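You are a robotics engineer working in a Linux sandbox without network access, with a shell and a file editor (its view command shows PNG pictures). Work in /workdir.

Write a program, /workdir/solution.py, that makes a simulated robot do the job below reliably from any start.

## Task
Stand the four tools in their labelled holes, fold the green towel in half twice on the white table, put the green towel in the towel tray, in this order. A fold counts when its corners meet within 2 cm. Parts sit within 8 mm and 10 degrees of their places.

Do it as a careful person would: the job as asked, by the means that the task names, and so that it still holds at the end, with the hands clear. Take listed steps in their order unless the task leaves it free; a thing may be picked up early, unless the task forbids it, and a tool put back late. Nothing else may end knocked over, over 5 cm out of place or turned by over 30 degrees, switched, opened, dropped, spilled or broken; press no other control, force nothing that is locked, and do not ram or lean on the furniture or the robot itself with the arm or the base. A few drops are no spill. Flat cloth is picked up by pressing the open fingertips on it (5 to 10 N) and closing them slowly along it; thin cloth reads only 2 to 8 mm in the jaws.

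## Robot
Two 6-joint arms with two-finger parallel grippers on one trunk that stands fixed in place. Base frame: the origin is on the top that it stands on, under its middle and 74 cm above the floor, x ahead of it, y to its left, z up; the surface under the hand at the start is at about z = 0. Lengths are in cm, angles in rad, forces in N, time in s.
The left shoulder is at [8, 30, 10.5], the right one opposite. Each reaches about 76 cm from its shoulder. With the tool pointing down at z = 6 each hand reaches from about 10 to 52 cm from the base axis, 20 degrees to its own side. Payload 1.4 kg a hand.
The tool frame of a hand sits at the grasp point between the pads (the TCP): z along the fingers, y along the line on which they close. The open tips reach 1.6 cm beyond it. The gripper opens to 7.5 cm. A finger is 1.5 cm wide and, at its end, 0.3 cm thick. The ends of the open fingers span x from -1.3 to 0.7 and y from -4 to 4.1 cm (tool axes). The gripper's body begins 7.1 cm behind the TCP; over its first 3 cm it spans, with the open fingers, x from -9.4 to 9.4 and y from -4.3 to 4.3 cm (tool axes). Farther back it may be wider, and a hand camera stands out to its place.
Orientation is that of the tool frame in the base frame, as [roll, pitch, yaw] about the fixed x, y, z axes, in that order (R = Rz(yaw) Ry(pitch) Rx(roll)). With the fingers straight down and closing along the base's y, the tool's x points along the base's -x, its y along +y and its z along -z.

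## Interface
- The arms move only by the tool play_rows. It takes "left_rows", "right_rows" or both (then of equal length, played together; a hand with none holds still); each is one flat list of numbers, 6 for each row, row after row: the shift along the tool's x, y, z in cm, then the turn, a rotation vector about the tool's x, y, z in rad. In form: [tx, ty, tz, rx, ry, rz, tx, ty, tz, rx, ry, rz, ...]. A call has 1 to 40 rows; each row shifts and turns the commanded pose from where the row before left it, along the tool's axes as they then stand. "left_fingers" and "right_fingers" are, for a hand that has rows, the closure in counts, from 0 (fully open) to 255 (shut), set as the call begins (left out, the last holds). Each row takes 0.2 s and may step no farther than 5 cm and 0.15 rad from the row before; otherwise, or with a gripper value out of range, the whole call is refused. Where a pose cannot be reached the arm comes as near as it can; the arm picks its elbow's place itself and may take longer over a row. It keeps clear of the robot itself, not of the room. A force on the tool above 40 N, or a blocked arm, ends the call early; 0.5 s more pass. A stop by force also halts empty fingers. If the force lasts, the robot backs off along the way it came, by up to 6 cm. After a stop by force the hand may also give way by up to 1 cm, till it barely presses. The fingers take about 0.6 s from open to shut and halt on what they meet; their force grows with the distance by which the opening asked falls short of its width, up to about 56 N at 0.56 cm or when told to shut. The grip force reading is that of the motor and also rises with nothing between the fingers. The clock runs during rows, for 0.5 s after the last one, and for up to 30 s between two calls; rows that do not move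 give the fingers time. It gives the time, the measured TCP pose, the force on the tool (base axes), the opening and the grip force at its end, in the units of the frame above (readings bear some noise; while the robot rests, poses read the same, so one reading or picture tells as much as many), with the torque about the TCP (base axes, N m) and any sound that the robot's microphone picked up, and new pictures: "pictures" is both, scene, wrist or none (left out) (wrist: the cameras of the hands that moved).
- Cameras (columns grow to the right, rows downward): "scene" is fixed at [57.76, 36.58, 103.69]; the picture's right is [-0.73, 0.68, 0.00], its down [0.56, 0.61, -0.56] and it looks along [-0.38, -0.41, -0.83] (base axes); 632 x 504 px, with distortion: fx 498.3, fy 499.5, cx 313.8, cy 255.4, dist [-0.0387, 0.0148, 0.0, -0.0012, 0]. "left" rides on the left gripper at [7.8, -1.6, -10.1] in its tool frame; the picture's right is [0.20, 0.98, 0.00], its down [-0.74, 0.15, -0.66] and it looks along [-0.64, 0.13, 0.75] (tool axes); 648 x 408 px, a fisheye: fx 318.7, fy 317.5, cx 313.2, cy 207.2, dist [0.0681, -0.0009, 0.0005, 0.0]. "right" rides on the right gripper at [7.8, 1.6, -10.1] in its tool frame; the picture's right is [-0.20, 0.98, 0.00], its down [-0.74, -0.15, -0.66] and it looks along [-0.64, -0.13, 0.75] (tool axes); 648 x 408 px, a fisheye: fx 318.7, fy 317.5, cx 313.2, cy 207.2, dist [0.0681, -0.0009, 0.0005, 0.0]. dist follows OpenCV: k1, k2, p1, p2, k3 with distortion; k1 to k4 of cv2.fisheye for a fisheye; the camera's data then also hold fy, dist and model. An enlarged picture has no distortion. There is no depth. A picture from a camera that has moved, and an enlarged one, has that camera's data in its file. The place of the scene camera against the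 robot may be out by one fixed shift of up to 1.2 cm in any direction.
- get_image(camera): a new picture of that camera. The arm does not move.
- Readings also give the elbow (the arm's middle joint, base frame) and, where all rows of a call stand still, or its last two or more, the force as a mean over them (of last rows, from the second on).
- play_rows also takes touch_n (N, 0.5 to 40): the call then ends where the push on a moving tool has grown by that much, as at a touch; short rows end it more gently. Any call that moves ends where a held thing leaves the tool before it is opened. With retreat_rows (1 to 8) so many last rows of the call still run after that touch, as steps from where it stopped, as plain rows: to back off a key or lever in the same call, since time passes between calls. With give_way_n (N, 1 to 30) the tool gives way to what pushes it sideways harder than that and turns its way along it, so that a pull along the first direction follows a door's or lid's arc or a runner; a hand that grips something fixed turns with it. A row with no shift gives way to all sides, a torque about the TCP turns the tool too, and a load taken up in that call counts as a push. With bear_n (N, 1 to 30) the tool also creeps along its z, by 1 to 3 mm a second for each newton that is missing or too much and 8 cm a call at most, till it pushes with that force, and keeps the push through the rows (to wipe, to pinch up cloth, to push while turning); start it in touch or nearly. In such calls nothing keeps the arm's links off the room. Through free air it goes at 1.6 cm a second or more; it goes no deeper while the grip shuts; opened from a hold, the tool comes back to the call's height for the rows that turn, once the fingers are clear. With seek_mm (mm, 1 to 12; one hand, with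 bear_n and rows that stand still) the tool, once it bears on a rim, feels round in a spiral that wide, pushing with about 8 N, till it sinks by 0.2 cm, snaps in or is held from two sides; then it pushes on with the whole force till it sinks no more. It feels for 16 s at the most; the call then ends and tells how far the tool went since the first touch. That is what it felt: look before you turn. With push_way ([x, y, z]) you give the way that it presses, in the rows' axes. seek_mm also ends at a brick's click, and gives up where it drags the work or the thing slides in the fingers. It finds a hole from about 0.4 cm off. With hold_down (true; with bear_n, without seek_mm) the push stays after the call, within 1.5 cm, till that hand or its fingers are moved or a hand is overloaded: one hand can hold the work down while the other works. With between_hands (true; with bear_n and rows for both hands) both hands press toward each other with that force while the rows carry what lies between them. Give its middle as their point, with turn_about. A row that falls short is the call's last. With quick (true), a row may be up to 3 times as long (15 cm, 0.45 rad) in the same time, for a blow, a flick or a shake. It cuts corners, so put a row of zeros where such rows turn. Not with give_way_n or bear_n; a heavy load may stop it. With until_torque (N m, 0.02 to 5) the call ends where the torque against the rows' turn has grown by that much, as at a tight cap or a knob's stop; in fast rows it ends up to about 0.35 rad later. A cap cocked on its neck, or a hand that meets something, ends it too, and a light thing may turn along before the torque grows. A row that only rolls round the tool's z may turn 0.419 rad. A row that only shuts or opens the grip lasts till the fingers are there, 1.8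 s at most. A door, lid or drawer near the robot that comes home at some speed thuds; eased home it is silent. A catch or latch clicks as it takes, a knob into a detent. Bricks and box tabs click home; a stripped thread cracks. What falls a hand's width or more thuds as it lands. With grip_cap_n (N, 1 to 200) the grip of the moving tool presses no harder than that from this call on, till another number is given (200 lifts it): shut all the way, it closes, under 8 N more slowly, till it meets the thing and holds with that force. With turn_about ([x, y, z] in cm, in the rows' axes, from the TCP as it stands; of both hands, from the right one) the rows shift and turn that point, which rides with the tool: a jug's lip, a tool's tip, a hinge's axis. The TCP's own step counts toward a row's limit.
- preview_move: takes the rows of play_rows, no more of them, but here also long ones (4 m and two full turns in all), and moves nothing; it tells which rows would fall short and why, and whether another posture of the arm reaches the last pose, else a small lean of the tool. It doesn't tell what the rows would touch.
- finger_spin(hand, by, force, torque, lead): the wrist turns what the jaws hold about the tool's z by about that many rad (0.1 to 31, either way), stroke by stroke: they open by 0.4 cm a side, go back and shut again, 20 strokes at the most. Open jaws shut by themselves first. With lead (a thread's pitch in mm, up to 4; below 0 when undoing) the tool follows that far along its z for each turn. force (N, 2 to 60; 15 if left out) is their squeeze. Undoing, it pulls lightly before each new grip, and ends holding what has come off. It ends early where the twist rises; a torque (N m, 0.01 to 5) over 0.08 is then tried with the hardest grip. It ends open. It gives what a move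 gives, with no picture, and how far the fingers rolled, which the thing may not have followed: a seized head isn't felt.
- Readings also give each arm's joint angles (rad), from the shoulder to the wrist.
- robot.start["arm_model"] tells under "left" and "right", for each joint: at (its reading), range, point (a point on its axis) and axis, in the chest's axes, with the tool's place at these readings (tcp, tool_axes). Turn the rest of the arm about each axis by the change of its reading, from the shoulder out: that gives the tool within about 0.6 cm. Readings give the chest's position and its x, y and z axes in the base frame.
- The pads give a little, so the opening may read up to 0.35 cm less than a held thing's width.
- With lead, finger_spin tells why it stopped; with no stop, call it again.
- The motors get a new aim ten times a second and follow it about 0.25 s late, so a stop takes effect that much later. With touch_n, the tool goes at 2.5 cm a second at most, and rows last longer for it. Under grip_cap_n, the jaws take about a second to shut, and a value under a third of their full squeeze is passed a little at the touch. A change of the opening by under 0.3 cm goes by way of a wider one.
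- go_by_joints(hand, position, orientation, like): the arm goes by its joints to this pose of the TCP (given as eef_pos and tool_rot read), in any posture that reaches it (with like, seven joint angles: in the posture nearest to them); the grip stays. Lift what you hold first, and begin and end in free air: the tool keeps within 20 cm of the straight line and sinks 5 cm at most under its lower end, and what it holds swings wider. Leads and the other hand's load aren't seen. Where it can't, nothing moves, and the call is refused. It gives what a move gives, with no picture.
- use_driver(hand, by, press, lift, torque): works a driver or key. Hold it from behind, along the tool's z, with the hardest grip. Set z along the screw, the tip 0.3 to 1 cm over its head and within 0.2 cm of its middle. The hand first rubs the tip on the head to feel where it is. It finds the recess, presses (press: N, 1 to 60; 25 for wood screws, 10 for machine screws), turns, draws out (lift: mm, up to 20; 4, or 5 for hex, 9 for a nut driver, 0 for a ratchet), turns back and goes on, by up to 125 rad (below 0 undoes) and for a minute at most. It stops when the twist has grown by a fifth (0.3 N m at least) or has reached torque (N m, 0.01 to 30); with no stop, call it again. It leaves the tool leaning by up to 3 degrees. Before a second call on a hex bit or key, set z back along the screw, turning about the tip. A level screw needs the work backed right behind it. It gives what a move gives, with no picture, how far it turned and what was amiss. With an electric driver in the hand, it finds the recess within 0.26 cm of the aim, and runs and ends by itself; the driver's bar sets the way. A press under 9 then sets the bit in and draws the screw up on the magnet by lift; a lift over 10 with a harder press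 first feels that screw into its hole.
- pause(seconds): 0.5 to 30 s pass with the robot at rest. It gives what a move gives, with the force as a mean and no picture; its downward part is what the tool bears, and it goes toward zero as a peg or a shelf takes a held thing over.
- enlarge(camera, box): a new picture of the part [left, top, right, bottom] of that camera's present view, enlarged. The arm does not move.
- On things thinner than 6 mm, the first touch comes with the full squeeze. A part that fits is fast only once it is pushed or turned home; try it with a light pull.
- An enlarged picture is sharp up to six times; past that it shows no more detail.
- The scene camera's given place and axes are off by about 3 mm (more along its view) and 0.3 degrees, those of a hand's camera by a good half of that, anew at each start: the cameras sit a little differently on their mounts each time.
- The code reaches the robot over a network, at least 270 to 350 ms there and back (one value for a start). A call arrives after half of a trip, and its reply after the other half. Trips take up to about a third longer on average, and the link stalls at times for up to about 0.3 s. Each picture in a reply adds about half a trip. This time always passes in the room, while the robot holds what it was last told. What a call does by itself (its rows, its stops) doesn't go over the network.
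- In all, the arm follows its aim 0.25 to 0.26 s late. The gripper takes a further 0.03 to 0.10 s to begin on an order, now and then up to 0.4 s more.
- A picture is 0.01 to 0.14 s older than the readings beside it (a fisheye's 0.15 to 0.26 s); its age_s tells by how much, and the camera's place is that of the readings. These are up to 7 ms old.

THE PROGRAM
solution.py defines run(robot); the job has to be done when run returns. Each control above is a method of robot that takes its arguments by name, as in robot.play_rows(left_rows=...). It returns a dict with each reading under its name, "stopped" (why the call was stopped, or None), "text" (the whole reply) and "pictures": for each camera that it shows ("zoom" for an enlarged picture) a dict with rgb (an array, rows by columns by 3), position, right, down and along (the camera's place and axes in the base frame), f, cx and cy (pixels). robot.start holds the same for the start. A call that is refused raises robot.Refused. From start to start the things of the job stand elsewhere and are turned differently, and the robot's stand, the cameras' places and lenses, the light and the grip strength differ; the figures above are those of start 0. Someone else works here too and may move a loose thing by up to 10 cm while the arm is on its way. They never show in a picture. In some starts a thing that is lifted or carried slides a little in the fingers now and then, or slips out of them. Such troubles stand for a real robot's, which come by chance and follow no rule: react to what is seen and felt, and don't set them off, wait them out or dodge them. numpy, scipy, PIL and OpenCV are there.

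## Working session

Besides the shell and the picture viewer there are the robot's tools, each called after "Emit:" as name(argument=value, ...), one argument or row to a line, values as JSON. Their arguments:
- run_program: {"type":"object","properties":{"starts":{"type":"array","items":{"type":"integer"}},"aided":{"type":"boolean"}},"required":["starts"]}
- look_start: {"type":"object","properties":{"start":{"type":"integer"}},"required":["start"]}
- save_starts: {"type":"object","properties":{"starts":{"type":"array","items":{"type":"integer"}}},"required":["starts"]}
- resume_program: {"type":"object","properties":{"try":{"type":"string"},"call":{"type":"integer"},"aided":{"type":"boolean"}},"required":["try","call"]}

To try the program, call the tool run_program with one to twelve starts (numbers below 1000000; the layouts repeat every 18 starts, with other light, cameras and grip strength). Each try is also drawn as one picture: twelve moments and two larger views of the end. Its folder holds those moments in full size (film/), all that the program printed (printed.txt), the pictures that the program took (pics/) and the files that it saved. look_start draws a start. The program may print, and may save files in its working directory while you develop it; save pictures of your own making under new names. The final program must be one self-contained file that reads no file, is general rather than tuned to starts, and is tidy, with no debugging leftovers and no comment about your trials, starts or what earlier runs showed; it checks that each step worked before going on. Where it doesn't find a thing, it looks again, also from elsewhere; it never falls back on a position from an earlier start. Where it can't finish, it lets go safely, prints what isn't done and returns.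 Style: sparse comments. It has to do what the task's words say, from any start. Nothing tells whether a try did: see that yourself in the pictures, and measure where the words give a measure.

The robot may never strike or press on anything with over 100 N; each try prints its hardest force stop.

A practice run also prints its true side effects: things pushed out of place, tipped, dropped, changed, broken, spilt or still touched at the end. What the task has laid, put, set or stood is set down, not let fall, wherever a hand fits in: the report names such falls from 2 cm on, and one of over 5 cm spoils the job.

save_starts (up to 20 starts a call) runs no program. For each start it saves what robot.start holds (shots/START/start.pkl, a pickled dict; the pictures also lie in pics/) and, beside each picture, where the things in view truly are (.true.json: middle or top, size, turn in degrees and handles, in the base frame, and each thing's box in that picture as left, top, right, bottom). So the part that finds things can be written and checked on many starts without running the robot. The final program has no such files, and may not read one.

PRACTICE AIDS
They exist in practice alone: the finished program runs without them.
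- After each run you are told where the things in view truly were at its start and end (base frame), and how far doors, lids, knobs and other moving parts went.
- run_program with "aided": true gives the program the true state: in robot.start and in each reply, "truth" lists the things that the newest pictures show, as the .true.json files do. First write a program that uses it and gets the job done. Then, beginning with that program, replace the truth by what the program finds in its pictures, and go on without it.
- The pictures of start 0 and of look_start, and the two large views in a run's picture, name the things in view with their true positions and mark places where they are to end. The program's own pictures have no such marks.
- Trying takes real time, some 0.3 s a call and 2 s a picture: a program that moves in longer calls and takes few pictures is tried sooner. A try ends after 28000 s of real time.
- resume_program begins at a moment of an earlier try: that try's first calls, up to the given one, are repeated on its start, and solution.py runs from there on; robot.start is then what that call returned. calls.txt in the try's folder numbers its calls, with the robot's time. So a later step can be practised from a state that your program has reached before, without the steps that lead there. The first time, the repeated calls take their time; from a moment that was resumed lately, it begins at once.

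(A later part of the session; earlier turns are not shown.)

```bash
cd /workdir && cat src/70_hands.py src/60_cloth.py
```

```text
TIP = vec(0.2, 0, 1.6)
PINCH_PRESS_N, EMPTY = 8, 0.1


def tip_of(arm):
    return arm.pose.to_world(TIP)


def hand_at(point, yaw, tilt=0.0, lean=0.0):
    rot = turn(lean * heading(yaw)) @ pointing(yaw, tilt)
    return Pose(point - rot @ TIP, rot)


def drawn_back(pose, height):
    """The hand moved along its fingers until its tips are at this height."""
    return pose.moved(pose.rot[:, 2] * (height - pose.to_world(TIP)[2]) / pose.rot[2, 2])


def reaching(arm, point, yaw, lean=0.0):
    """The hand with its fingertips at the point, tipped outward as far as it has to be; None if out of reach."""
    outward = bearing(point - arm.base)
    pose = hand_at(point, outward + np.clip(wrap(yaw - outward), -1.9, 1.9), 0.0, lean)
    return arm.eased(pose, 0.06, TIP, heading(yaw)) or arm.eased(pose, 0.06, TIP)


class Pinch:
    """A place to pinch the cloth, aimed by a corner near it. The ridge that it raises runs along the hand's yaw."""

    def __init__(self, point, yaw, jaws, corner):
        self.point, self.yaw, self.jaws, self.corner = point, wrap(yaw), jaws, corner


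class Hands:
    """Pinches, moves and releases cloth."""

    def __init__(self, rig):
        self.rig, self.obstacles, self.holding = rig, [], set()
        self.levels, self.yaws, self.leans = (dict.fromkeys(rig.arms, 0.0) for _ in range(3))

    def other(self, arm):
        return self.rig.left if arm is self.rig.right else self.rig.right

    def around(self, arm):
        centres, radii = all_balls(self.other(arm), self.other(arm).pose)
        return self.obstacles + [lambda points: (cdist(points, centres) - radii).min(1) - 1.0]

    def stance(self, arm, pinch, offset=0.0, spare=0.14):
        """The most upright hand that has both fingertips on the table at the pinch; None if there is none."""
        space = Space(arm, self.obstacles, pinch.jaws)
        for tilt in sorted(np.linspace(-0.45, 0.45, 31), key=abs):
            pose = hand_at(pinch.point + offset, pinch.yaw, tilt)
            if min(arm.margin(pose), arm.margin(pose.raised(1.5)), space.room(pose.moved(0.6 * UP - offset))) > spare:
                return pose
        return None

    def either_way(self, arm, point, yaw, jaws, corner):
        options = [Pinch(point, yaw + half_turn, jaws, corner) for half_turn in (0, np.pi)]
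        return next((option for option in options if self.stance(arm, option)), None)

    def offset(self, arm, shape, corner):
        """How far the arm's readings are off near a corner of the towel, judged by the hand's own camera."""
        offset = shape.offset_in(self.rig.hand_view(arm), corner, self.levels[arm] + 0.1)
        if offset is None:
            raise Failed("the towel is no longer as it was")
        return offset

    def pinch(self, shape, pinches):
        """Takes the cloth and tells where the fingers came down on it."""
        for arm, pinch in pinches.items():
            self.yaws[arm], self.leans[arm] = pinch.yaw, 0.0
            space = Space(arm, self.around(arm), max(pinch.jaws, arm.opening))
            self.rig.travel(space, reaching(arm, pinch.point + 5 * UP, pinch.yaw), jaws=pinch.jaws, rest=1)
        aims = {arm: self.stance(arm, pinch, self.offset(arm, shape, pinch.corner), 0.05) for arm, pinch in pinches.items()}
        if not all(aims.values()):
            raise Failed("the towel is out of reach")
        aims = {arm: drawn_back(aim.raised(self.levels[arm]), self.levels[arm] + 1.4) for arm, aim in aims.items()}
        braces = {arm: arm.braced(aim, PINCH_PRESS_N) for arm, aim in aims.items()}
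        self.press(aims, braces)
        spots = {arm: at(tip_of(arm) - self.offset(arm, shape, pinch.corner), 0) for arm, pinch in pinches.items()}
        self.stay(aims, rest=3, bear_n=PINCH_PRESS_N, jaws=0, grip_cap_n=7)
        note("shut", [(arm.name, arm.opening, (spots[arm] - pinches[arm].point)[:2], self.levels[arm]) for arm in aims])
        self.stay(aims, jaws=0, grip_cap_n=200)
        self.holding |= set(aims)
        self.rig.move({arm: [Pose(arm.pose.pos + aim.pos - braces[arm].pos + UP, aim.rot @ braces[arm].rot.T @ arm.pose.rot)]
                       for arm, aim in aims.items()}, step=1.2)
        note("gripped", [arm.opening for arm in aims])
        self.check_hold()
        return spots

    def press(self, aims, braces):
        self.rig.move({arm: [aim] for arm, aim in aims.items()}, step=1.2)
        self.rig.settle(aims, 0.15)
        self.rig.move({arm: [aim] * 4 + [aim.toward(drawn_back(braces[arm], aim.to_world(TIP)[2]), part)
                                         for part in np.linspace(0, 1, 8)] for arm, aim in aims.items()},
                      rest=2, bear_n=PINCH_PRESS_N)
        self.level_fingers(aims)
        for arm in aims:
            self.levels[arm] = np.clip(tip_of(arm)[2] - 0.1, -1.2, 1.2)

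    def level_fingers(self, arms):
        """Leans each pressing hand until its torque shows that both fingertips bear."""
        leans = dict.fromkeys(arms, 0.0)
        for _ in range(9):
            goals = {}
            for arm in arms:
                ridge = heading(self.yaws[arm])
                torque = arm.torque - np.cross(tip_of(arm) - arm.pose.pos, arm.force) / 100
                share = 200 * (torque @ ridge) / (arm.opening * max(arm.force[2], 4))
                note("  share", arm.name, share, np.degrees(arm.pose.rot[2, 1]), arm.force[2]) if VERBOSE else 0
                if abs(share) > 0.5 and not 0 < abs(leans[arm]) < 0.012:
                    leans[arm] = np.sign(share) * (abs(leans[arm]) / (2 if share * leans[arm] < 0 else 1) or 0.035)
                    goals[arm] = arm.pose.turned(turn(leans[arm] * ridge), tip_of(arm))
            if not goals:
                return
            self.rig.move({arm: [goals.get(arm, arm.pose)] for arm in arms}, rest=2, bear_n=PINCH_PRESS_N)

    def check_hold(self):
        for arm in self.holding:
            if arm.opening < EMPTY:
                raise Failed(f"the {arm.name} hand does not hold the towel")

    def stay(self, arms, **options):
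        return self.rig.move({arm: [arm.pose] for arm in arms}, **options)

    def carry(self, tracks, yaws=None, leans=None, step=2.0, **options):
        """Moves the fingertips through the points in step with each other, turning and leaning the hands on the way."""
        tracks = {arm: np.array([tip_of(arm), *points]) for arm, points in tracks.items()}
        run = np.r_[0, np.cumsum(np.max([np.linalg.norm(np.diff(t, axis=0), axis=1) for t in tracks.values()], 0))]
        marks = np.linspace(0, run[-1], int(run[-1] / step) + 2)
        paths = {}
        for arm, track in tracks.items():
            points = np.transpose([np.interp(marks, run, axis) for axis in track.T])
            angles = np.linspace([self.yaws[arm], self.leans[arm]], [(yaws or self.yaws)[arm], (leans or self.leans)[arm]],
                                 len(marks))
            paths[arm] = [reaching(arm, point, *turned) for point, turned in zip(points[1:], angles[1:])]
            if not all(paths[arm]):
                raise Failed(f"the {arm.name} hand cannot reach far enough")
        self.yaws.update(yaws or {})
        self.leans.update(leans or {})
        reply = self.rig.move(paths, step=1.5 * step, **options)
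        if reply["stopped"]:
            raise Failed(reply["stopped"].split(";")[0])
        self.check_hold()

    def lay(self, ends, yaws, way, drop, drag=4.0, low=0.3):
        """Lets the cloth hang, drop cm long, and draws it down onto the table along way, with the hands bound for ends."""
        profile = [(drop + drag, drop + 2), (drop - 5, drop - 4), (3, 3.5), (0, low + 1.7), (0, low)]
        tracks = {arm: [end - back * way + (self.levels[arm] + height) * UP for back, height in profile]
                  for arm, end in ends.items()}
        self.hang({arm: track[0] for arm, track in tracks.items()}, yaws)
        self.carry({arm: track[1:3] for arm, track in tracks.items()})
        self.carry({arm: track[3:] for arm, track in tracks.items()}, step=0.6)

    def hang(self, points, yaws):
        self.carry({arm: [at(tip_of(arm), max(tip_of(arm)[2], point[2] / 3)), point] for arm, point in points.items()},
                   yaws, rest=3)
        note("hanging", [arm.opening for arm in points], Cs())
        if VERBOSE: self.rig.zoom(box_corners(np.mean(list(points.values()), 0) * [1, 1, 0.5], [10, 12 * len(points), 15]))  #DEV

    def release(self, jaws=4.5):
        arms, self.holding = [arm for arm in self.rig.arms if arm in self.holding], set()
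        if arms:
            self.stay(arms, jaws=jaws, rest=2)
            self.carry({arm: [tip_of(arm) + 6 * UP] for arm in arms})

    def let_go(self):
        """Lowers whatever is still held onto the table, opens and lifts the hands."""
        held = [arm for arm in self.rig.arms if arm in self.holding and arm.opening >= EMPTY and tip_of(arm)[2] > 3]
        self.holding = set()
        with suppress(Failed):
            spots = {arm: at(np.clip(tip_of(arm), [28, -36, 0], [38, -6, 0]), 2) for arm in held}
            if held:
                self.carry({arm: [at(spot, tip_of(arm)[2]), spot] for arm, spot in spots.items()})
        with suppress(Failed):
            self.holding = {arm for arm in self.rig.arms if arm.opening < 1.5 or tip_of(arm)[2] < 3}
            self.release()


TOWEL_SHORT, TOWEL_LONG = 28.0, 38.5
TOWEL_DIAGONAL, TOWEL_AREA = np.hypot(TOWEL_SHORT, TOWEL_LONG), TOWEL_SHORT * TOWEL_LONG
TABLE = Map(TABLE_LOW, TABLE_HIGH + [3, 0], 0.2)


def green_in(view):
    return (grown(colour_mask(view, "green"), 3) & colour_mask(view, "green", 0.8)).astype(np.float32)


class Corner:
    def __init__(self, pos, inward, angle):
        self.pos, self.inward, self.angle = pos, inward, angle
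        self.square = abs(angle - np.pi / 2) < 0.35

    def inset(self, distance):
        return self.pos + distance * self.inward


class Edge:
    """The straight line between two corners of the outline, from the left one to the right one."""

    def __init__(self, shape, ends):
        self.right, self.left = sorted(ends, key=lambda corner: corner.pos[1])
        self.middle, self.length = (self.left.pos + self.right.pos) / 2, norm(self.right.pos - self.left.pos)
        self.along = unit(self.right.pos - self.left.pos)
        self.inward = np.cross(UP, self.along) * np.sign(np.cross(UP, self.along) @ (shape.middle - self.middle))
        self.line = np.linspace(self.left.pos, self.right.pos, 40)
        self.free = shape.depth(self.line) < 1.6
        self.clean = self.free.all() and self.left.square and self.right.square and abs(self.length - TOWEL_LONG) < 2


class Shape:
    """The towel's outline on the table."""

    def __init__(self, view, mask):
        self.view, self.mask = view, mask
        inside, outside = (np.maximum(ndimage.distance_transform_edt(part) - 0.5, 0) for part in (mask, ~mask))
        self.depths = ndimage.gaussian_filter((inside - outside) * TABLE.cell, 0.8)
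        self.area = mask.sum() * TABLE.cell ** 2
        self.middle = at(TABLE.xy[mask].mean(0), 0)
        rim = ndimage.gaussian_filter1d(TABLE.low + outline(mask)[:, ::-1] * TABLE.cell, 1.0, axis=0, mode="wrap")
        run = np.r_[0, np.cumsum(np.linalg.norm(np.diff(rim, axis=0), axis=1))]
        steps = np.arange(0, run[-1], 0.2)
        self.rim = np.c_[np.interp(steps, run, rim[:, 0]), np.interp(steps, run, rim[:, 1]), 0 * steps]

    def corners(self, widest=2.4):
        """The outline's outward bends, each with the angle between its sides."""
        before, after = (unit(np.roll(self.rim, steps, 0) - self.rim) for steps in (18, -18))
        angles = np.arccos(np.clip((before * after).sum(1), -1, 1))
        sharpest = np.flatnonzero((angles == ndimage.minimum_filter1d(angles, 25, mode="wrap")) & (angles < widest))
        found = [Corner(self.rim[i], unit(before[i] + after[i]), angles[i]) for i in sharpest]
        return [corner for corner in found if self.depth(corner.inset(0.7)) > 0]

    def depth(self, points):
        """How far inside the outline the points are."""
        cells = TABLE.cells(points)
        return ndimage.map_coordinates(self.depths, cells.reshape(-1, 2).T, order=1, mode="nearest").reshape(cells.shape[:-1])

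    def edges(self, length, slack):
        found = [Edge(self, ends) for ends in combinations(self.corners(), 2)]
        return [edge for edge in found if abs(edge.length - length) < slack and self.depth(edge.line).min() > -2.5]

    def rim_from(self, starts, way):
        """Where the outline is crossed on the way out from these points."""
        tracks = starts[:, None] + np.arange(0, 45, 0.05)[:, None] * way
        return tracks[np.arange(len(starts)), np.argmin(self.depth(tracks) > 0, 1)]

    def seam(self, edge):
        """How plainly a dark line follows the edge where it crosses the cloth."""
        band = np.linspace(edge.left.pos, edge.right.pos, 300)[:, None] + np.linspace(-2, 2, 61)[:, None] * edge.inward
        shade = np.log(sample(self.view.rgb[..., 1].astype(np.float32), self.view.project(band)) + 8)
        groove = ndimage.gaussian_filter(shade, (4, 4)) - ndimage.gaussian_filter(shade, (4, 1))
        inside = self.depth(band) > 1.0
        return float((groove * inside).max(1)[inside[:, 30]].mean()) if inside[:, 30].any() else 0.0

    def offset_in(self, view, point, level, slack=2.5):
        """How far off the outline around the point appears in a hand's picture, or None if it looks different."""
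        near = Map(point - 4 - slack, point + 4 + slack, 0.1)
        margin = int(slack / near.cell)
        known = near.picture(view, level, (~view.blind).astype(np.float32))
        seen = (2 * near.picture(view, level, green_in(view)) - 1) * known
        expected = 2 * sample(self.mask.astype(np.float32), TABLE.cells(near.xy)[..., ::-1]) - 1
        weight = np.exp(-((near.xy - point[:2]) ** 2).sum(-1) / 18).astype(np.float32)
        inner = np.s_[margin:-margin, margin:-margin]
        match = cv2.matchTemplate(seen, (expected * weight)[inner], cv2.TM_CCORR)
        match /= cv2.matchTemplate(known, weight[inner], cv2.TM_CCORR) + 1
        shifts = (np.moveaxis(np.indices(match.shape), 0, -1) - margin) * near.cell
        best = np.unravel_index(np.argmax(match - 0.003 * (shifts ** 2).sum(-1)), match.shape)
        note("match", shifts[best], match[best])
        return at(shifts[best], 0) if match[best] > 0.68 and abs(shifts[best]).max() < slack - 0.15 else None


class Oblong:
    """The rectangle around an outline, with its axes nearest to those of the base."""

    def __init__(self, shape):
        middle, _, degrees = cv2.minAreaRect(shape.rim[:, :2].astype(np.float32))
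        self.shape, self.pose = shape, Pose(at(middle, 0), turn(UP * wrap(np.radians(degrees), np.pi / 2)))
        self.ahead, self.leftward, _ = self.pose.rot.T
        self.size = np.ptp(self.pose.to_local(shape.rim), axis=0)
        self.fill = shape.area / self.size[:2].prod()

    def corner(self, ahead, leftward):
        """Where the straight sides meet in the quarter with these signs."""
        x, y = ahead * self.ahead, leftward * self.leftward
        inner = self.pose.to_world((self.size / 2 - 4) * [ahead, leftward, 0])
        steps = np.linspace(-2, 2, 9)[:, None]
        return inner + sum(way * np.median((self.shape.rim_from(inner + steps * other, way) - inner) @ way)
                           for way, other in ((x, y), (y, x)))


def find_towel(view):
    found = blobs(closed(TABLE.picture(view, 0.2, green_in(view)) > 0.5, 1), 40 / TABLE.cell ** 2)
    return Shape(view, ndimage.binary_fill_holes(found[0])) if found else None
```

```bash
cd /workdir && cat src/00_head.py src/20_arm.py src/24_room.py src/30_rig.py
```

```text
from contextlib import suppress
from itertools import combinations, product, takewhile

import numpy as np
import cv2
from scipy import ndimage
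from scipy.optimize import least_squares
from scipy.spatial.distance import cdist
from scipy.spatial.transform import Rotation

UP = np.array([0.0, 0.0, 1.0])


class Failed(Exception):
    pass


def vec(*values):
    return np.array(values, float)


def norm(v):
    return float(np.linalg.norm(v))


def unit(v):
    v = np.asarray(v, float)
    return v / np.maximum(np.linalg.norm(v, axis=-1, keepdims=True), 1e-9)


def at(xy, z):
    return vec(xy[0], xy[1], z)


def heading(angle):
    return vec(np.cos(angle), np.sin(angle), 0)


def bearing(v):
    return float(np.arctan2(v[1], v[0]))


def wrap(angle, period=2 * np.pi):
    return (angle + period / 2) % period - period / 2


def turn(rotvec):
    return cv2.Rodrigues(np.asarray(rotvec, float))[0]


def rotvec(matrix):
    return Rotation.from_matrix(matrix).as_rotvec()


class Pose:
    def __init__(self, pos, rot):
        self.pos, self.rot = np.array(pos, float), np.array(rot, float)

    def moved(self, shift):
        return Pose(self.pos + shift, self.rot)

    def raised(self, height):
        return self.moved(UP * height)

    def turned(self, rotation, about):
        return Pose(about + rotation @ (self.pos - about), rotation @ self.rot)

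    def to_world(self, points):
        return np.asarray(points, float) @ self.rot.T + self.pos

    def to_local(self, points):
        return (np.asarray(points, float) - self.pos) @ self.rot

    def toward(self, other, part):
        swing = turn(part * rotvec(self.rot.T @ other.rot))
        return Pose(self.pos + part * (other.pos - self.pos), self.rot @ swing)

    def angle_to(self, other):
        return float(np.arccos(np.clip((np.sum(self.rot * other.rot) - 1) / 2, -1, 1)))


def pointing(yaw, tilt=0.0):
    """Fingers down and tipped forward by tilt, the hand camera looking along yaw."""
    return turn(UP * yaw) @ turn([0, -tilt, 0]) @ np.diag([-1.0, 1.0, -1.0])


class Kinematics:
    """Joints: base yaw, shoulder, elbow and wrist pitch, wrist yaw, roll."""

    UPPER_ARM, FOREARM, FOREARM_BEND, WRIST = 26.4, np.hypot(24.5, 6.0), np.arctan2(6.0, 24.5), 7.4
    SHOULDER, STRAIGHTEST_ELBOW, STIFFNESS = vec(2.0, 10.5), -0.8, 8000.0
    WRIST_TO_TCP = vec(4.4, 0.0, 16.63)
    LEVEL_TOOL = np.array([[0.0, 0, 1], [0, 1, 0], [-1, 0, 0]])
    USED = [0, 1, 3, 4, 5, 6]
    ZERO = vec(0, 0, np.pi / 2, 0, np.pi / 2, 0)

    def __init__(self, model):
        self.base = at(model["point"][0], 0.0)
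        side = np.sign(model["axis"][0][2])
        self.sign = vec(side, 1, 1, 1, side, side)
        self.low, self.high = np.sort([self.from_reading(end) for end in np.transpose(model["range"])], 0)
        self.low[2] = max(self.low[2], self.STRAIGHTEST_ELBOW)

    def from_reading(self, angles):
        return (np.asarray(angles, float)[self.USED] - self.ZERO) * self.sign

    def chain(self, q):
        """Shoulder, elbow, wrist pitch joint and wrist centre."""
        slopes = [np.pi / 2 - q[1], self.FOREARM_BEND - q[1] - q[2], -q[1] - q[2] - q[3]]
        links = vec(self.UPPER_ARM, self.FOREARM, self.WRIST)[:, None] * np.c_[np.cos(slopes), np.sin(slopes)]
        plane = np.cumsum(np.vstack([self.SHOULDER, links]), 0)
        return self.base + plane[:, :1] * heading(q[0]) + plane[:, 1:] * UP

    def forward(self, q):
        rot = turn(UP * q[0]) @ turn([0, sum(q[1:4]), 0]) @ turn(-UP * q[4]) @ turn([q[5], 0, 0]) @ self.LEVEL_TOOL
        return Pose(self.chain(q)[-1] + rot @ self.WRIST_TO_TCP, rot)

    def inverse(self, pose):
        wrist = pose.pos - pose.rot @ self.WRIST_TO_TCP - self.base
        yaw = bearing(wrist)
        m = turn(-UP * yaw) @ pose.rot @ self.LEVEL_TOOL.T
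        pitch = np.arctan2(-m[2, 0], m[0, 0])
        reach = vec(norm(wrist[:2]), wrist[2]) - self.SHOULDER - self.WRIST * vec(np.cos(pitch), -np.sin(pitch))
        a, b, c = self.UPPER_ARM, self.FOREARM, norm(reach)
        if not 3 < c < a + b:
            return None
        shoulder = np.pi / 2 - bearing(reach) - np.arccos((a * a + c * c - b * b) / (2 * a * c))
        elbow = np.pi / 2 + self.FOREARM_BEND - np.arccos((a * a + b * b - c * c) / (2 * a * b))
        return vec(yaw, shoulder, elbow, pitch - shoulder - elbow, -np.arcsin(np.clip(m[1, 0], -1, 1)),
                   np.arctan2(-m[1, 2], m[1, 1]))

    def margin(self, pose):
        """Radians left to the nearest joint limit; below zero the pose is out of reach."""
        q = self.inverse(pose)
        return -1.0 if q is None else float(min((q - self.low).min(), (self.high - q).min()))

    def eased(self, pose, spare=0.05, pivot=(0, 0, 0), level=(0, 0, 0)):
        """The pose, tipped outward just enough to be within reach and little along the direction to be kept level."""
        outward = heading(bearing(pose.to_world(-self.WRIST_TO_TCP) - self.base))
        axis = unit(np.cross(outward - 0.6 * (outward @ level) * np.asarray(level), UP))
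        for angle in np.arange(0, 1.9, 0.035):
            tipped = pose.turned(turn(axis * angle), pose.to_world(pivot))
            if self.margin(tipped) >= spare:
                return tipped
        return None

    def braced(self, pose, force):
        """What to command so that the soft shoulder and elbow hold the pose while it presses down with this force."""
        q = self.inverse(pose)
        levers = (pose.pos - self.chain(q)[:2]) @ heading(q[0])
        return self.forward(q + np.r_[0, force * levers / self.STIFFNESS, 0, 0, 0])

    def sweep(self, start, goal):
        """Poses along the straight way of the joints, both ends included."""
        count = int(max(norm(goal.pos - start.pos) / 2.0, start.angle_to(goal) / 0.1)) + 2
        return [self.forward(q) for q in np.linspace(self.inverse(start), self.inverse(goal), count)]


FULL_OPENING = 7.5
TABLE_LOW, TABLE_HIGH = vec(-19, -63.5), vec(50, 35.5)
# Finger plate outline in the tool frame: x, z and thickness.
FINGER = np.array([[0.6, 1.6, 0.3], [-0.9, 1.6, 0.3], [-2.4, 0, 0.6], [-4.2, -2, 1.2], [-6.6, -4, 1.9],
                   [-9.5, -5.3, 2.4], [-9.5, -6.8, 2.4], [0.7, -6.8, 2.4], [0.7, -5.3, 2.4], [0.6, -0.5, 0.7]])
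PALM = box_corners([-4.4, 0, -7.3], [5.1, 4.3, 1.1])


def finger_points(opening, side, plate=FINGER):
    x, z, thickness = plate.T
    return np.vstack([np.c_[x, side * (opening / 2 + outer * thickness), z] for outer in (0, 1)])


def hand_balls(arm, opening):
    """Centres and radii of balls that outline the hand, in the tool frame."""
    rim = np.vstack([np.linspace(a, b, 4)[1:] for a, b in zip(FINGER, np.roll(FINGER, 1, 0))])
    plate = np.vstack([rim, [[-1, -1, 0.9], [-1.5, -3, 1.6], [-3.5, -3.5, 1.8], [-2, -5, 2.3], [-5, -5, 2.3]]])
    palm = np.array([[x, y, -7.3] for x in np.linspace(-8.4, -0.4, 5) for y in np.linspace(-3.2, 3.2, 4)])
    camera = vec(8.6, 1.7 * arm.sign[0], -10.7)
    parts = [(finger_points(opening, 1, plate), 0), (finger_points(opening, -1, plate), 0), (palm, 1.1),
             (np.linspace([-4.4, 0, -10], [-4.4, 0, -17], 3), 3.5), (np.linspace([-1, 0, -11.8], camera, 6), 0.6),
             (camera[None], 1.9)]
    return np.vstack([p for p, _ in parts]), np.concatenate([np.full(len(p), r) for p, r in parts])


def link_balls(arm, joints):
    shoulder, elbow, pitch, wrist = arm.chain(joints)
    motor = wrist + 5.8 * turn(UP * joints[0]) @ turn([0, sum(joints[1:4]), 0]) @ UP
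    centres = np.vstack([np.linspace(shoulder, elbow, 6), np.linspace(elbow, pitch, 6)[1:], wrist, motor])
    return centres, vec(4.5, 4, 4, 4, 4, 5.5, 5.5, 5, 4, 4, 4.3, 3.8, 4.5)


def all_balls(arm, pose):
    hand, links = hand_balls(arm, arm.opening), link_balls(arm, arm.inverse(pose))
    return np.vstack([pose.to_world(hand[0]), links[0]]), np.r_[hand[1], links[1]]


def from_segment(points, a, b):
    along = np.clip((points - a) @ (b - a) / max((b - a) @ (b - a), 1e-9), 0, 1)
    return np.linalg.norm(points - a - along[..., None] * (b - a), axis=-1)


def rod(a, b, radius):
    return lambda points: from_segment(points, np.asarray(a, float), np.asarray(b, float)) - radius


def block(pose, corners):
    middle, half = corners.mean(0), np.ptp(corners, axis=0) / 2

    def distance(points):
        out = abs(pose.to_local(points) - middle) - half
        return np.linalg.norm(np.maximum(out, 0), axis=-1) + np.minimum(out.max(-1), 0)
    return distance


def walls(points):
    return (points[..., :2] - TABLE_LOW).min(-1) + 0.5


def on_table(points, margin=0.0):
    return np.all((points[..., :2] > TABLE_LOW + margin) & (points[..., :2] < TABLE_HIGH - margin), -1)


class Space:
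    """The room that an arm, with what it holds, has among the obstacles."""

    def __init__(self, arm, obstacles=(), opening=FULL_OPENING, load=None):
        self.arm = arm
        self.obstacles = [walls, rod([0, 0, 0], [0, 0, 90], 3.0), rod([0, 0, 0], [0, 0, 5], 5.0), *obstacles]
        self.centres, self.radii = hand_balls(arm, opening)
        self.bulky = self.centres[:, 2] < -3
        if load is not None:
            self.centres, self.radii = np.vstack([self.centres, load[0]]), np.r_[self.radii, load[1]]
            self.bulky = np.r_[self.bulky, np.zeros(len(load[1]), bool)]

    def room(self, pose):
        arm = self.arm
        if arm.margin(pose) < 0:
            return -9.0
        hand, joints = pose.to_world(self.centres), arm.inverse(pose)
        links, radii = link_balls(arm, joints)
        points = np.vstack([hand, links])
        outside = np.min([obstacle(points) for obstacle in self.obstacles], 0) - np.r_[self.radii, radii]
        own = np.minimum(rod(arm.base, arm.base + 10 * UP, 5.0)(hand), rod(*arm.chain(joints)[:2], 5.3)(hand))
        return float(min(outside.min(), 2 * (own - self.radii).min(), (hand[:, 2] - self.radii)[self.bulky].min()))

    def route(self, goal, wanted=2.0):
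        """Up, across by the joints and down again, no higher or wider than needed."""
        arm, best = self.arm, (-9.0, None)
        start = arm.forward(np.clip(arm.joints, arm.low + 0.002, arm.high - 0.002))
        ends = [(end, max(self.room(end), 0.3)) for end in (start, goal)]

        def spare(pose):
            needs = [room + 0.15 * norm((pose.pos - end.pos)[:2]) for end, room in ends]
            return self.room(pose) - min(wanted, *needs)

        def column(end):
            poses = [end] + [arm.eased(end.raised(height)) for height in range(3, 22, 3)]
            return list(takewhile(lambda pose: pose is end or pose is not None and spare(pose) > -0.3, poses))

        rise, fall = column(start), column(goal)
        for up, down, out in sorted(product(range(len(rise)), range(len(fall)), (0, 2, 4, -2)), key=norm):
            middle = (arm.inverse(rise[up]) + arm.inverse(fall[down])) / 2
            via = arm.forward(middle + 0.1 * out * vec(0, 1, -1, 0, 0, 0))
            if spare(via) < best[0]:
                continue
            across = arm.sweep(rise[up], via)[1:] + arm.sweep(via, fall[down])[1:-1]
            least = min(map(spare, across))
            if least > best[0] + 0.1:
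                best = least, rise[1:up + 1] + across + fall[down::-1]
            if least > -0.1:
                break
        note("route", up, down, out, best[0]) if best[0] < -0.1 else 0
        if best[1] is None or min(map(self.room, best[1][1:-1]), default=1) < min(0.1, self.room(start)):
            raise Failed(f"no clear way for the {arm.name} hand")
        return best[1]


class Arm(Kinematics):
    def __init__(self, name, start):
        super().__init__(start["arm_model"][name])
        self.name = name
        self.read(start)

    def read(self, reply):
        if self.name + "_eef_pos" not in reply:
            return
        rot = Rotation.from_euler("xyz", reply[self.name + "_tool_rot"]).as_matrix()
        self.pose = Pose(reply[self.name + "_eef_pos"], rot)
        self.joints = self.from_reading(reply[self.name + "_joint angles"])
        self.force = np.array(reply.get(self.name + "_mean force", reply[self.name + "_ft_force"]), float)
        self.torque = np.array(reply[self.name + "_torque"], float)
        self.opening = reply[self.name + "_gripper_width"]


class Rig:
    """The robot, with moves given as poses in the base frame."""

    def __init__(self, robot):
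        self.robot = robot
        self.left, self.right = Arm("left", robot.start), Arm("right", robot.start)
        self.arms = (self.left, self.right)
        self.scene = View(robot.start["pictures"]["scene"])

    def call(self, control, **arguments):
        reply = getattr(self.robot, control)(**arguments)
        for arm in self.arms:
            arm.read(reply)
        return reply

    def move(self, paths, step=3.0, swing=0.13, jaws=None, rest=0, **options):
        """Plays one list of poses for each moving arm, at most step cm and swing rad a row."""
        poses = {arm: [arm.pose] for arm in paths}
        for goals in zip(*paths.values()):
            legs = [(poses[arm], poses[arm][-1], goal) for arm, goal in zip(paths, goals)]
            count = int(max(max(norm(b.pos - a.pos) / step, a.angle_to(b) / swing) for _, a, b in legs)) + 1
            for track, a, b in legs:
                track.extend(a.toward(b, (i + 1) / count) for i in range(count))
        rows = {arm: [[*a.to_local(b.pos), *rotvec(a.rot.T @ b.rot)] for a, b in zip(track, track[1:])]
                + [[0.0] * 6] * rest for arm, track in poses.items()}
        for first in range(0, len(next(iter(rows.values()))), 40):
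            for arm in paths:
                options[arm.name + "_rows"] = np.round(rows[arm][first:first + 40], 5).ravel().tolist()
                if jaws is not None:
                    opening = jaws[arm] if isinstance(jaws, dict) else jaws
                    options[arm.name + "_fingers"] = int(round(255 * (1 - opening / FULL_OPENING)))
            reply = self.call("play_rows", **options)
            if reply["stopped"]:
                break
        return reply

    def go(self, arm, *poses, **options):
        return self.move({arm: poses}, **options)

    def settle(self, goals, within=0.08):
        """Takes up the lag of the soft joints."""
        for _ in range(3):
            if max(norm(arm.pose.pos - goal.pos) for arm, goal in goals.items()) > within:
                self.move({arm: [goal] for arm, goal in goals.items()})

    def travel(self, space, goal, **options):
        for _ in range(2):
            reply = self.go(space.arm, *space.route(goal), **options)
            if reply["stopped"]:
                raise Failed(reply["stopped"].split(";")[0])
            if norm(space.arm.pose.pos - goal.pos) < 1.5:
                return
        raise Failed(f"the {space.arm.name} hand did not arrive")

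    def hides(self, arm, pose, points):
        """The share of the points that the arm would hide from the scene camera."""
        centres, radii = all_balls(arm, pose)
        return np.mean([(from_segment(centres, point, self.scene.pos) - radii).min() < 1.5 for point in points])

    def stand_aside(self, arm, points, obstacles=(), always=False):
        """Folds the arm up over its base if that shows the scene camera more of the points."""
        space = Space(arm, obstacles, arm.opening)
        folded = [Pose(arm.base + 15 * heading(yaw) + 18 * UP, pointing(yaw, 0.33)) for yaw in np.linspace(-2, 2, 21)]
        poses = [arm.pose] * (not always) + [pose for pose in folded if space.room(pose) > 2
                                             and not (always and abs(pose.pos[1]) < abs(arm.base[1]) - 1)]
        goal = min(poses, key=lambda pose: self.hides(arm, pose, points) + 0.0003 * norm(pose.pos - arm.pose.pos),
                   default=arm.pose)
        if norm(goal.pos - arm.pose.pos) > 1.5:
            self.travel(space, goal, step=4.0)

    def hand_view(self, arm):
        view = View(self.call("get_image", camera=arm.name)["pictures"][arm.name])
        view.blind = grown(hand_outline(view, arm), 5)
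        return view

    def scene_view(self):
        return self.from_scene(self.call("get_image", camera="scene")["pictures"]["scene"])

    def zoom(self, points):
        """An enlarged scene picture that holds these points."""
        pixels = np.clip(self.scene.project(points), 0, self.scene.size - 1)
        box = [*np.floor(pixels.min(0)), *np.ceil(pixels.max(0))]
        return self.from_scene(self.call("enlarge", camera="scene", box=[int(v) for v in box])["pictures"]["zoom"])

    def from_scene(self, picture):
        view = View(picture)
        view.pos, view.rot = self.scene.pos, self.scene.rot
        hidden = np.zeros(view.blind.shape, np.uint8)
        for arm in self.arms:
            hidden |= grown(hand_outline(view, arm), view.scale(arm.pose.pos))
            for centre, radius in zip(*all_balls(arm, arm.pose)):
                pixel = np.clip(view.project(centre), -9000, 9000).astype(int)
                cv2.circle(hidden, pixel.tolist(), int((radius + 1) * view.scale(centre)), 1, -1)
        view.blind = hidden > 0
        return view

    def calibrate_scene(self):
        """Corrects the scene camera's place by the arms' drilled base plates."""
        view = self.scene_view()
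        sightings = [(arm.base, plate_pixel(view, arm.base)) for arm in self.arms]
        pos, rot = view.pos, view.rot

        def errors(x):
            view.pos, view.rot = pos + 0.7 * x[:3], turn(0.004 * x[3:]) @ rot
            return np.concatenate([x] + [(view.project(base) - seen) / 0.4 for base, seen in sightings
                                         if seen is not None])
        errors(least_squares(errors, np.zeros(6)).x)
        note("scene shift", view.pos - pos, [s is not None for _, s in sightings])
        self.scene = view


def hand_outline(view, arm):
    parts = [finger_points(arm.opening, 1), finger_points(arm.opening, -1), PALM]
    return np.any([view.covered_by(arm.pose.to_world(part)) for part in parts], 0)


def plate_pixel(view, base):
    def band(image):
        image = image.astype(np.float32)
        return cv2.GaussianBlur(image, (0, 0), 1.5) - cv2.GaussianBlur(image, (0, 0), 4)

    area, slack = Map(base - [8, 14.5, 0], base + [8, 14.5, 0], 0.1), 30
    x, y = np.moveaxis(abs(area.xy - base[:2]), -1, 0)
    light = (x > 3.5) | (y > 10) | (np.hypot(x - 2, abs(y - 7) - 2) < 0.3)
    pattern = (band(light) * (y > 4.3))[slack:-slack, slack:-slack]
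    inside = shrunk(area.picture(view, image=np.ones(view.rgb.shape[:2], np.uint8)), 8)
    seen = np.clip(band(np.log(area.picture(view).mean(2) + 10)), -0.2, 0.2) * inside
    _, score, _, (column, row) = cv2.minMaxLoc(cv2.matchTemplate(seen, pattern, cv2.TM_CCORR) / (pattern ** 2).sum())
    return view.project(base + vec(row - slack, column - slack, 0) * area.cell) if score > 0.15 else None
```

```bash
cd /workdir && cat dev/log.py dev/e3.py dev/e17.py dev/e25.py build.py dev/lib.py dev/ed.py dev/mz.py dev/last.sh; ls dev runs | head -150
```

```text
import pickle as _pk, time as _tm, os as _os, traceback as _tb
np.set_printoptions(precision=2, suppress=True, linewidth=200)
TRUTH = {}
class Logged:
    def __init__(self, robot):
        self._r = robot; self.start = robot.start; self.Refused = robot.Refused; self.n = 0
        self.f = open('log.pkl', 'wb'); self._put('start', {}, robot.start); self.clock = 0
    def _put(self, name, kw, r):
        for t in r.get('truth') or []: TRUTH[t['name']] = t
        self.clock = r.get('clock', getattr(self, 'clock', 0))
        rr = dict(r)
        rr['pictures'] = {c: {**p, 'rgb': cv2.imencode('.png', p['rgb'], [cv2.IMWRITE_PNG_COMPRESSION, 1])[1]} for c, p in (r.get('pictures') or {}).items()}
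        _pk.dump((self.n, name, kw, rr), self.f); self.f.flush()
    def __getattr__(self, name):
        def f(**kw):
            self.n += 1
            r = getattr(self._r, name)(**kw)
            self._put(name, kw, r)
            short = [l for l in r['text'].split('\n') if 'out of reach' in l or 'sound' in l or 'left the' in l]
            if (r['stopped'] and 'touch_n' not in kw) or short: print('   !', self.n, r['stopped'], short)
            return r
        return f
def note(*a):
    print('[%d %.0fs]' % (ROBOT.n, ROBOT.clock), *[round(float(x), 3) if isinstance(x, (float, np.floating)) else x for x in a])
def towel_truth():
    t = TRUTH.get('green towel')
    return (t['own_corners'], t['lies_open'], t['top_z']) if t else None
def truth_of(tool):
    for k, t in TRUTH.items():
        if tool.name in k: return t['centre'], t['tilt'], t['foot_top_z'][0]
def dev_setup(robot):
    if 'scene' not in robot.start['pictures']: robot.start['pictures'] = robot.get_image(camera='scene')['pictures']
    rig = Rig(robot)
    if robot.start['clock'] < 1: rig.move({a: [a.eased(a.pose.raised(h)) for h in (3, 6)] for a in rig.arms})
    for a in rig.arms:
        if a.opening > 1.5: rig.stand_aside(a, [a.base + [x, y, 0] for x in (-3, 3) for y in (-9, -6, 6, 9)])
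    rig.calibrate_scene()
    return rig
RACK_DEV = [rod([15.5, y, 0], [15.5, y, h], r) for y, h, r in ((-53.2, 10.5, 1.8), (-48.4, 8.5, 1.3), (-43.8, 7, 1), (-39.3, 12.6, 1.2))] + [block(Pose([15.5, -46.45, 0], np.eye(3)), RACK_SOLIDS[1][0])]

def show(s):
    cs = s.corners(); note(round(s.area), [(np.round(c.pos[:2], 1).tolist(), round(np.degrees(c.angle))) for c in cs], towel_truth()); return cs
def dev_hands(rig):
    H = Hands(rig); H.obstacles = RACK_DEV
    for a in rig.arms: H.yaws[a] = a.joints[0] - a.joints[5]
    return H
VERBOSE = False
def cdiff():
    if not towel_truth(): return ['']
    c = np.array(towel_truth()[0]); return c[1] - c[0], c[2] - c[3], c[3] - c[0], 'max %.1f %.1f' % (cdist(c[:, :2], c[:, :2]).max(), cdist(c, c).max())
COLLECT = False; EXACT = [False]; STOP_AT = None; MAX_HUNTS = 99
class Stop(BaseException): pass
def dev_pics(rig, arms, what):
    if COLLECT and EXACT[0]:
        for a in arms: rig.hand_view(a)
        note('pics', what, [tip_of(a) for a in arms], towel_truth())
        if what == 'shut': EXACT[0] = False
def dev_hover(H, pinches, way, d):
    EXACT[0] = True
    if not COLLECT: return
    for a, p in pinches.items():
        for s in (-1, 1):
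            try:
                H.rig.travel(Space(a, H.around(a), 4.5), reaching(a, p.point + s * d * way + 3.5 * UP, p.yaw), jaws=p.jaws, rest=1); H.rig.hand_view(a); note('pics hover', a.name, s)
            except Failed as e: print('hover', e)
def dev_stage(job):
    note('==', job.steps[job.stage].__name__, job.tries)
    if job.stage == STOP_AT or job.tries[0] > MAX_HUNTS: raise Stop()
def tail(extra=''):
    print(' ' * 1700); print(extra, towel_truth(), cdiff()[-1] if towel_truth() else '')
P = {}
def spread4():
    if not towel_truth(): return ['']
    c = np.array(towel_truth()[0]); return 'rel', (c - c.mean(0)).round(1).tolist(), 'max %.1f %.1f' % (cdist(c[:, :2], c[:, :2]).max(), cdist(c, c).max())
_note = note
def note(*a):
    import io, contextlib
    b = io.StringIO()
    with contextlib.redirect_stdout(b): _note(*a)
    import re
    print(re.sub(r'(\d\.\d{3})\d+', r'\1', b.getvalue().replace('np.float64', '').replace('array', '').rstrip()))
def C(): return np.array(towel_truth()[0])
def Cs(): return C().round(1).tolist() if towel_truth() else ''
def run(robot):
    rig = Rig(robot)
    rig.move({a: [a.eased(a.pose.raised(h)) for h in (3, 6)] for a in rig.arms})
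    for a in rig.arms:
        rig.stand_aside(a, [a.base + [x, y, 0] for x in (-3, 3) for y in (-9, -6, 6, 9)])
    rig.calibrate_scene()
    job = ToolJob(rig)
    try: job.run()
    finally:
        print(' ' * 1500); print(job.undone())
        for k, t in TRUTH.items():
            if 'tilt' in t and 'plug' not in k and 'motor' not in k: print(k, t['centre'], t['tilt'], t['foot_top_z'])
COLLECT = True; MAX_HUNTS = 1
def run(robot):
    rig = dev_setup(robot)
    job = TowelJob(rig, RACK_DEV)
    try: job.run()
    except Stop: pass
VERBOSE = True; MAX_HUNTS = 0
def run(robot):
    rig = dev_setup(robot)
    job = TowelJob(rig, RACK_DEV); job.stage = 3
    try:
        for _ in range(3): job.advance(job.survey())
    except Stop: pass
import glob,sys,re
# build.py final | build.py dev [experiment file]
src=''.join(open(f).read() for f in sorted(glob.glob('/workdir/src/*.py')))
if sys.argv[1]=='final':
    src=''.join(l for l in src.splitlines(True) if not re.match(r'\s*note\(',l) and not l.rstrip().endswith('#DEV'))
    src=src.rstrip()+'\n'
else:
    src+=open('/workdir/dev/log.py').read()
    if len(sys.argv)>2: src+='\n'+open(sys.argv[2]).read()
    src+='''
_run = run
def run(robot):
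    global ROBOT
    ROBOT = Logged(robot); t = _tm.time()
    try: _run(ROBOT)
    finally: print('real time %.0f cpu %.0f' % (_tm.time() - t, _tm.process_time()))
'''
compile(src,'solution.py','exec')
open('/workdir/solution.py','w').write(src)
import glob,pickle,json,os,sys
_src=''.join(open(f).read() for f in sorted(glob.glob('/workdir/src/*.py')))
exec(compile(_src,'/workdir/dev/_all.py','exec'))
open('/workdir/dev/_all.py','w').write(_src)
np.set_printoptions(precision=2,suppress=True,linewidth=200)
def load(s): return pickle.load(open(f'/workdir/shots/{s}/start.pkl','rb'))
def truth(s,cam='scene'): return {t['name']:t for t in json.load(open(f'/workdir/shots/{s}/pics/000_{cam}.true.json'))['things']}
def pic(path):
    d=json.load(open(path[:-4]+'.json')); d['rgb']=cv2.imread(path)[:,:,::-1].copy(); return d
def save(name,rgb): cv2.imwrite('/workdir/v/'+name+'.png',rgb[:,:,::-1] if rgb.ndim==3 else rgb)
def tile(ims,cols):
    ims=[i if i.ndim==3 else np.dstack([i]*3) for i in ims]
    h=max(i.shape[0] for i in ims); w=max(i.shape[1] for i in ims)
    ims=[cv2.copyMakeBorder(i,0,h-i.shape[0],0,w-i.shape[1],0) for i in ims]
    while len(ims)%cols: ims.append(np.zeros_like(ims[0]))
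    return np.vstack([np.hstack(ims[i:i+cols]) for i in range(0,len(ims),cols)])
def poly(im,px,col=(255,0,0),closed=True,th=1):
    cv2.polylines(im,[np.round(np.clip(px,-3000,3000)*16).astype(np.int32)],closed,col,th,cv2.LINE_AA,4)
def note(*a): print(*a)
def rundir(k): return glob.glob('/workdir/runs/%03d_*'%k)[0] if isinstance(k,int) else '/workdir/runs/%03d_start%d'%k
def readlog(k,decode=True):
    out=[]
    with open(rundir(k)+'/log.pkl','rb') as f:
        while True:
            try: e=pickle.load(f)
            except Exception: break
            if decode:
                for p in e[3]['pictures'].values(): p['rgb']=cv2.imdecode(p['rgb'],1)
            out.append(e)
    return out
def tr(r): return {t['name']:t for t in r.get('truth') or []}
def label(im,s): cv2.putText(im,str(s),(4,16),0,0.55,(255,0,0),2); return im
def hview(L,n,side='right'):
    v=View(L[n][3]['pictures'][side]); m=n
    while side+'_eef_pos' not in L[m][3]: m-=1
    arm=Arm(side,L[0][3]); arm.read(L[m][3]); o=arm.opening
    v.blind=grown(np.any([v.covered_by(arm.pose.to_world(p)) for p in [finger_points(o,1),finger_points(o,-1),PALM]],0),5)
    return v,arm
def crop(v,pts,draw,scale=3,pad=25,mask=None):
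    px=v.project(pts); lo=np.maximum(px.min(0)-pad,0).astype(int); hi=np.minimum(px.max(0)+pad,v.size).astype(int)
    im=v.rgb[lo[1]:hi[1],lo[0]:hi[0]]; im=np.clip(im*(190/np.percentile(v.rgb,90)),0,255).astype(np.uint8)
    im=cv2.resize(im,None,fx=scale,fy=scale,interpolation=cv2.INTER_CUBIC)
    if mask is not None:
        m=cv2.resize(mask[lo[1]:hi[1],lo[0]:hi[0]].astype(np.uint8),None,fx=scale,fy=scale,interpolation=cv2.INTER_NEAREST)
        cv2.drawContours(im,cv2.findContours(m,cv2.RETR_LIST,cv2.CHAIN_APPROX_NONE)[0],-1,(0,255,0),1)
    for p in draw: poly(im,(cv2.convexHull(v.project(p).astype(np.float32))[:,0]-lo+0.5)*scale-0.5,(0,0,255))
    return im
class Fake:
    """kinematics only"""
    def __init__(s,d):
        s.start=d; s.arms={n:Arm(n,d) for n in ('left','right')}; s.rows=0; s.worst=9
    def get_image(s,camera): return {'pictures':s.start['pictures']}
    def play_rows(s,**k):
        r={'stopped':None}
        for n,a in s.arms.items():
            for row in np.reshape(k.get(n+'_rows',[]),(-1,6)):
                a.pose=Pose(a.pose.to_world(row[:3]),a.pose.rot@turn(row[3:])); s.rows+=1; s.worst=min(s.worst,a.margin(a.pose))
            if n+'_fingers' in k: a.opening=7.5*(1-k[n+'_fingers']/255)
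            q=np.zeros(7); q[a.USED]=a.inverse(a.pose)*a.sign+a.ZERO
            r.update({n+'_eef_pos':a.pose.pos,n+'_tool_rot':Rotation.from_matrix(a.pose.rot).as_euler('xyz'),n+'_joint angles':q,n+'_ft_force':[0,0,0],n+'_gripper_width':a.opening})
        return r
VERBOSE = False
def sub(f,*pairs):
    p='/workdir/src/'+f; s=open(p).read()
    for a,b in zip(pairs[::2],pairs[1::2]):
        assert s.count(a)==1,(s.count(a),a)
        s=s.replace(a,b)
    open(p,'w').write(s)
def setdef(f,name,new):
    """replace a function or method by name"""
    import re
    p='/workdir/src/'+f; L=open(p).read().split('\n')
    idx=[i for i,l in enumerate(L) if re.match(r'\s*(def|class) '+name+r'\b',l)]; assert len(idx)==1,(name,idx)
    i=idx[0]; ind=len(L[i])-len(L[i].lstrip()); j=i+1
    while j<len(L) and (not L[j].strip() or len(L[j])-len(L[j].lstrip())>ind): j+=1
    while not L[j-1].strip(): j-=1
    if not new.strip():
        while not L[i-1].strip() and i>0: i-=1
    L[i:j]=new.strip('\n').split('\n') if new.strip() else []
    open(p,'w').write('\n'.join(L))
# mz.py cols scale files... : crop each picture round the green
import sys,cv2,numpy as np
cols,size=int(sys.argv[1]),int(sys.argv[2]); ims=[]
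for f in sys.argv[3:]:
    im=cv2.imread(f); h=cv2.cvtColor(im,cv2.COLOR_BGR2HSV)
    m=cv2.morphologyEx(((h[...,0]>38)&(h[...,0]<70)&(h[...,1]>80)&(h[...,2]>25)).astype(np.uint8),cv2.MORPH_OPEN,np.ones((7,7)))
    x,y,w,hh=cv2.boundingRect(m) if m.any() else (0,0,im.shape[1],im.shape[0])
    W=max(w+40,int((hh+40)*4/3)); s=size/W
    o=cv2.warpAffine(im,np.float32([[s,0,size/2-s*(x+w/2)],[0,s,size*3/8-s*(y+hh/2)]]),(size,size*3//4),flags=cv2.INTER_CUBIC)
    p=f.split('/'); cv2.putText(o,p[1][9:]+' '+p[-1][:-4],(4,14),0,0.45,(0,0,255),1); ims.append(o)
while len(ims)%cols: ims.append(np.zeros_like(ims[0]))
cv2.imwrite('/workdir/v/m.png',np.vstack([np.hstack(ims[i:i+cols]) for i in range(0,len(ims),cols)]))
#!/bin/bash
# last.sh cols size n [pattern] : montage of the last n pictures of the newest run
d=$(ls -d /workdir/runs/* | tail -1); cd /workdir
python3 dev/mz.py $1 $2 $(ls ${d#/workdir/}/pics/*${4:-zoom}.png | sort -V | tail -$3)
dev:
70_hands_old.txt
_all.py
a1.py
a10.py
a11.py
a12.py
a13.py
a14.py
a15.py
a16.py
a17.py
a18.py
a19.py
a2.py
a20.py
a21.py
a22.py
a23.py
a24.py
a25.py
a26.py
a27.py
a28.py
a29.py
a3.py
a30.py
a31.py
a32.py
a33.py
a34.py
a4.py
a5.py
a6.py
a7.py
a8.py
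a9.py
e1.py
e10.py
e11.py
e12.py
e13.py
e14.py
e15.py
e16.py
e17.py
e18.py
e19.py
e2.py
e20.py
e21.py
e22.py
e23.py
e24.py
e25.py
e3.py
e4.py
e5.py
e6.py
e7.py
e8.py
e9.py
ed.py
last.sh
lib.py
log.py
mz.py
src_before_flip

runs:
002_start4
003_start4
004_start1
005_start4
005_start7
005_start9
006_start13
006_start3
006_start4
006_start7
006_start8
006_start9
007_start4
008_start4
009_start4
010_start4
011_start4
012_start4
013_start4
014_start4
015_start4
016_start4
017_start4
018_start4
019_start4
020_start4
021_start4
022_start4
023_start4
024_start4
025_start4
026_start4
027_start4
028_start4
029_start4
030_start4
031_start4
032_start4
033_start4
034_start4
035_start4
036_start4
037_start4
038_start4
039_start4
040_start4
041_start4
042_start4
043_start4
044_start4
045_start4
046_start4
```

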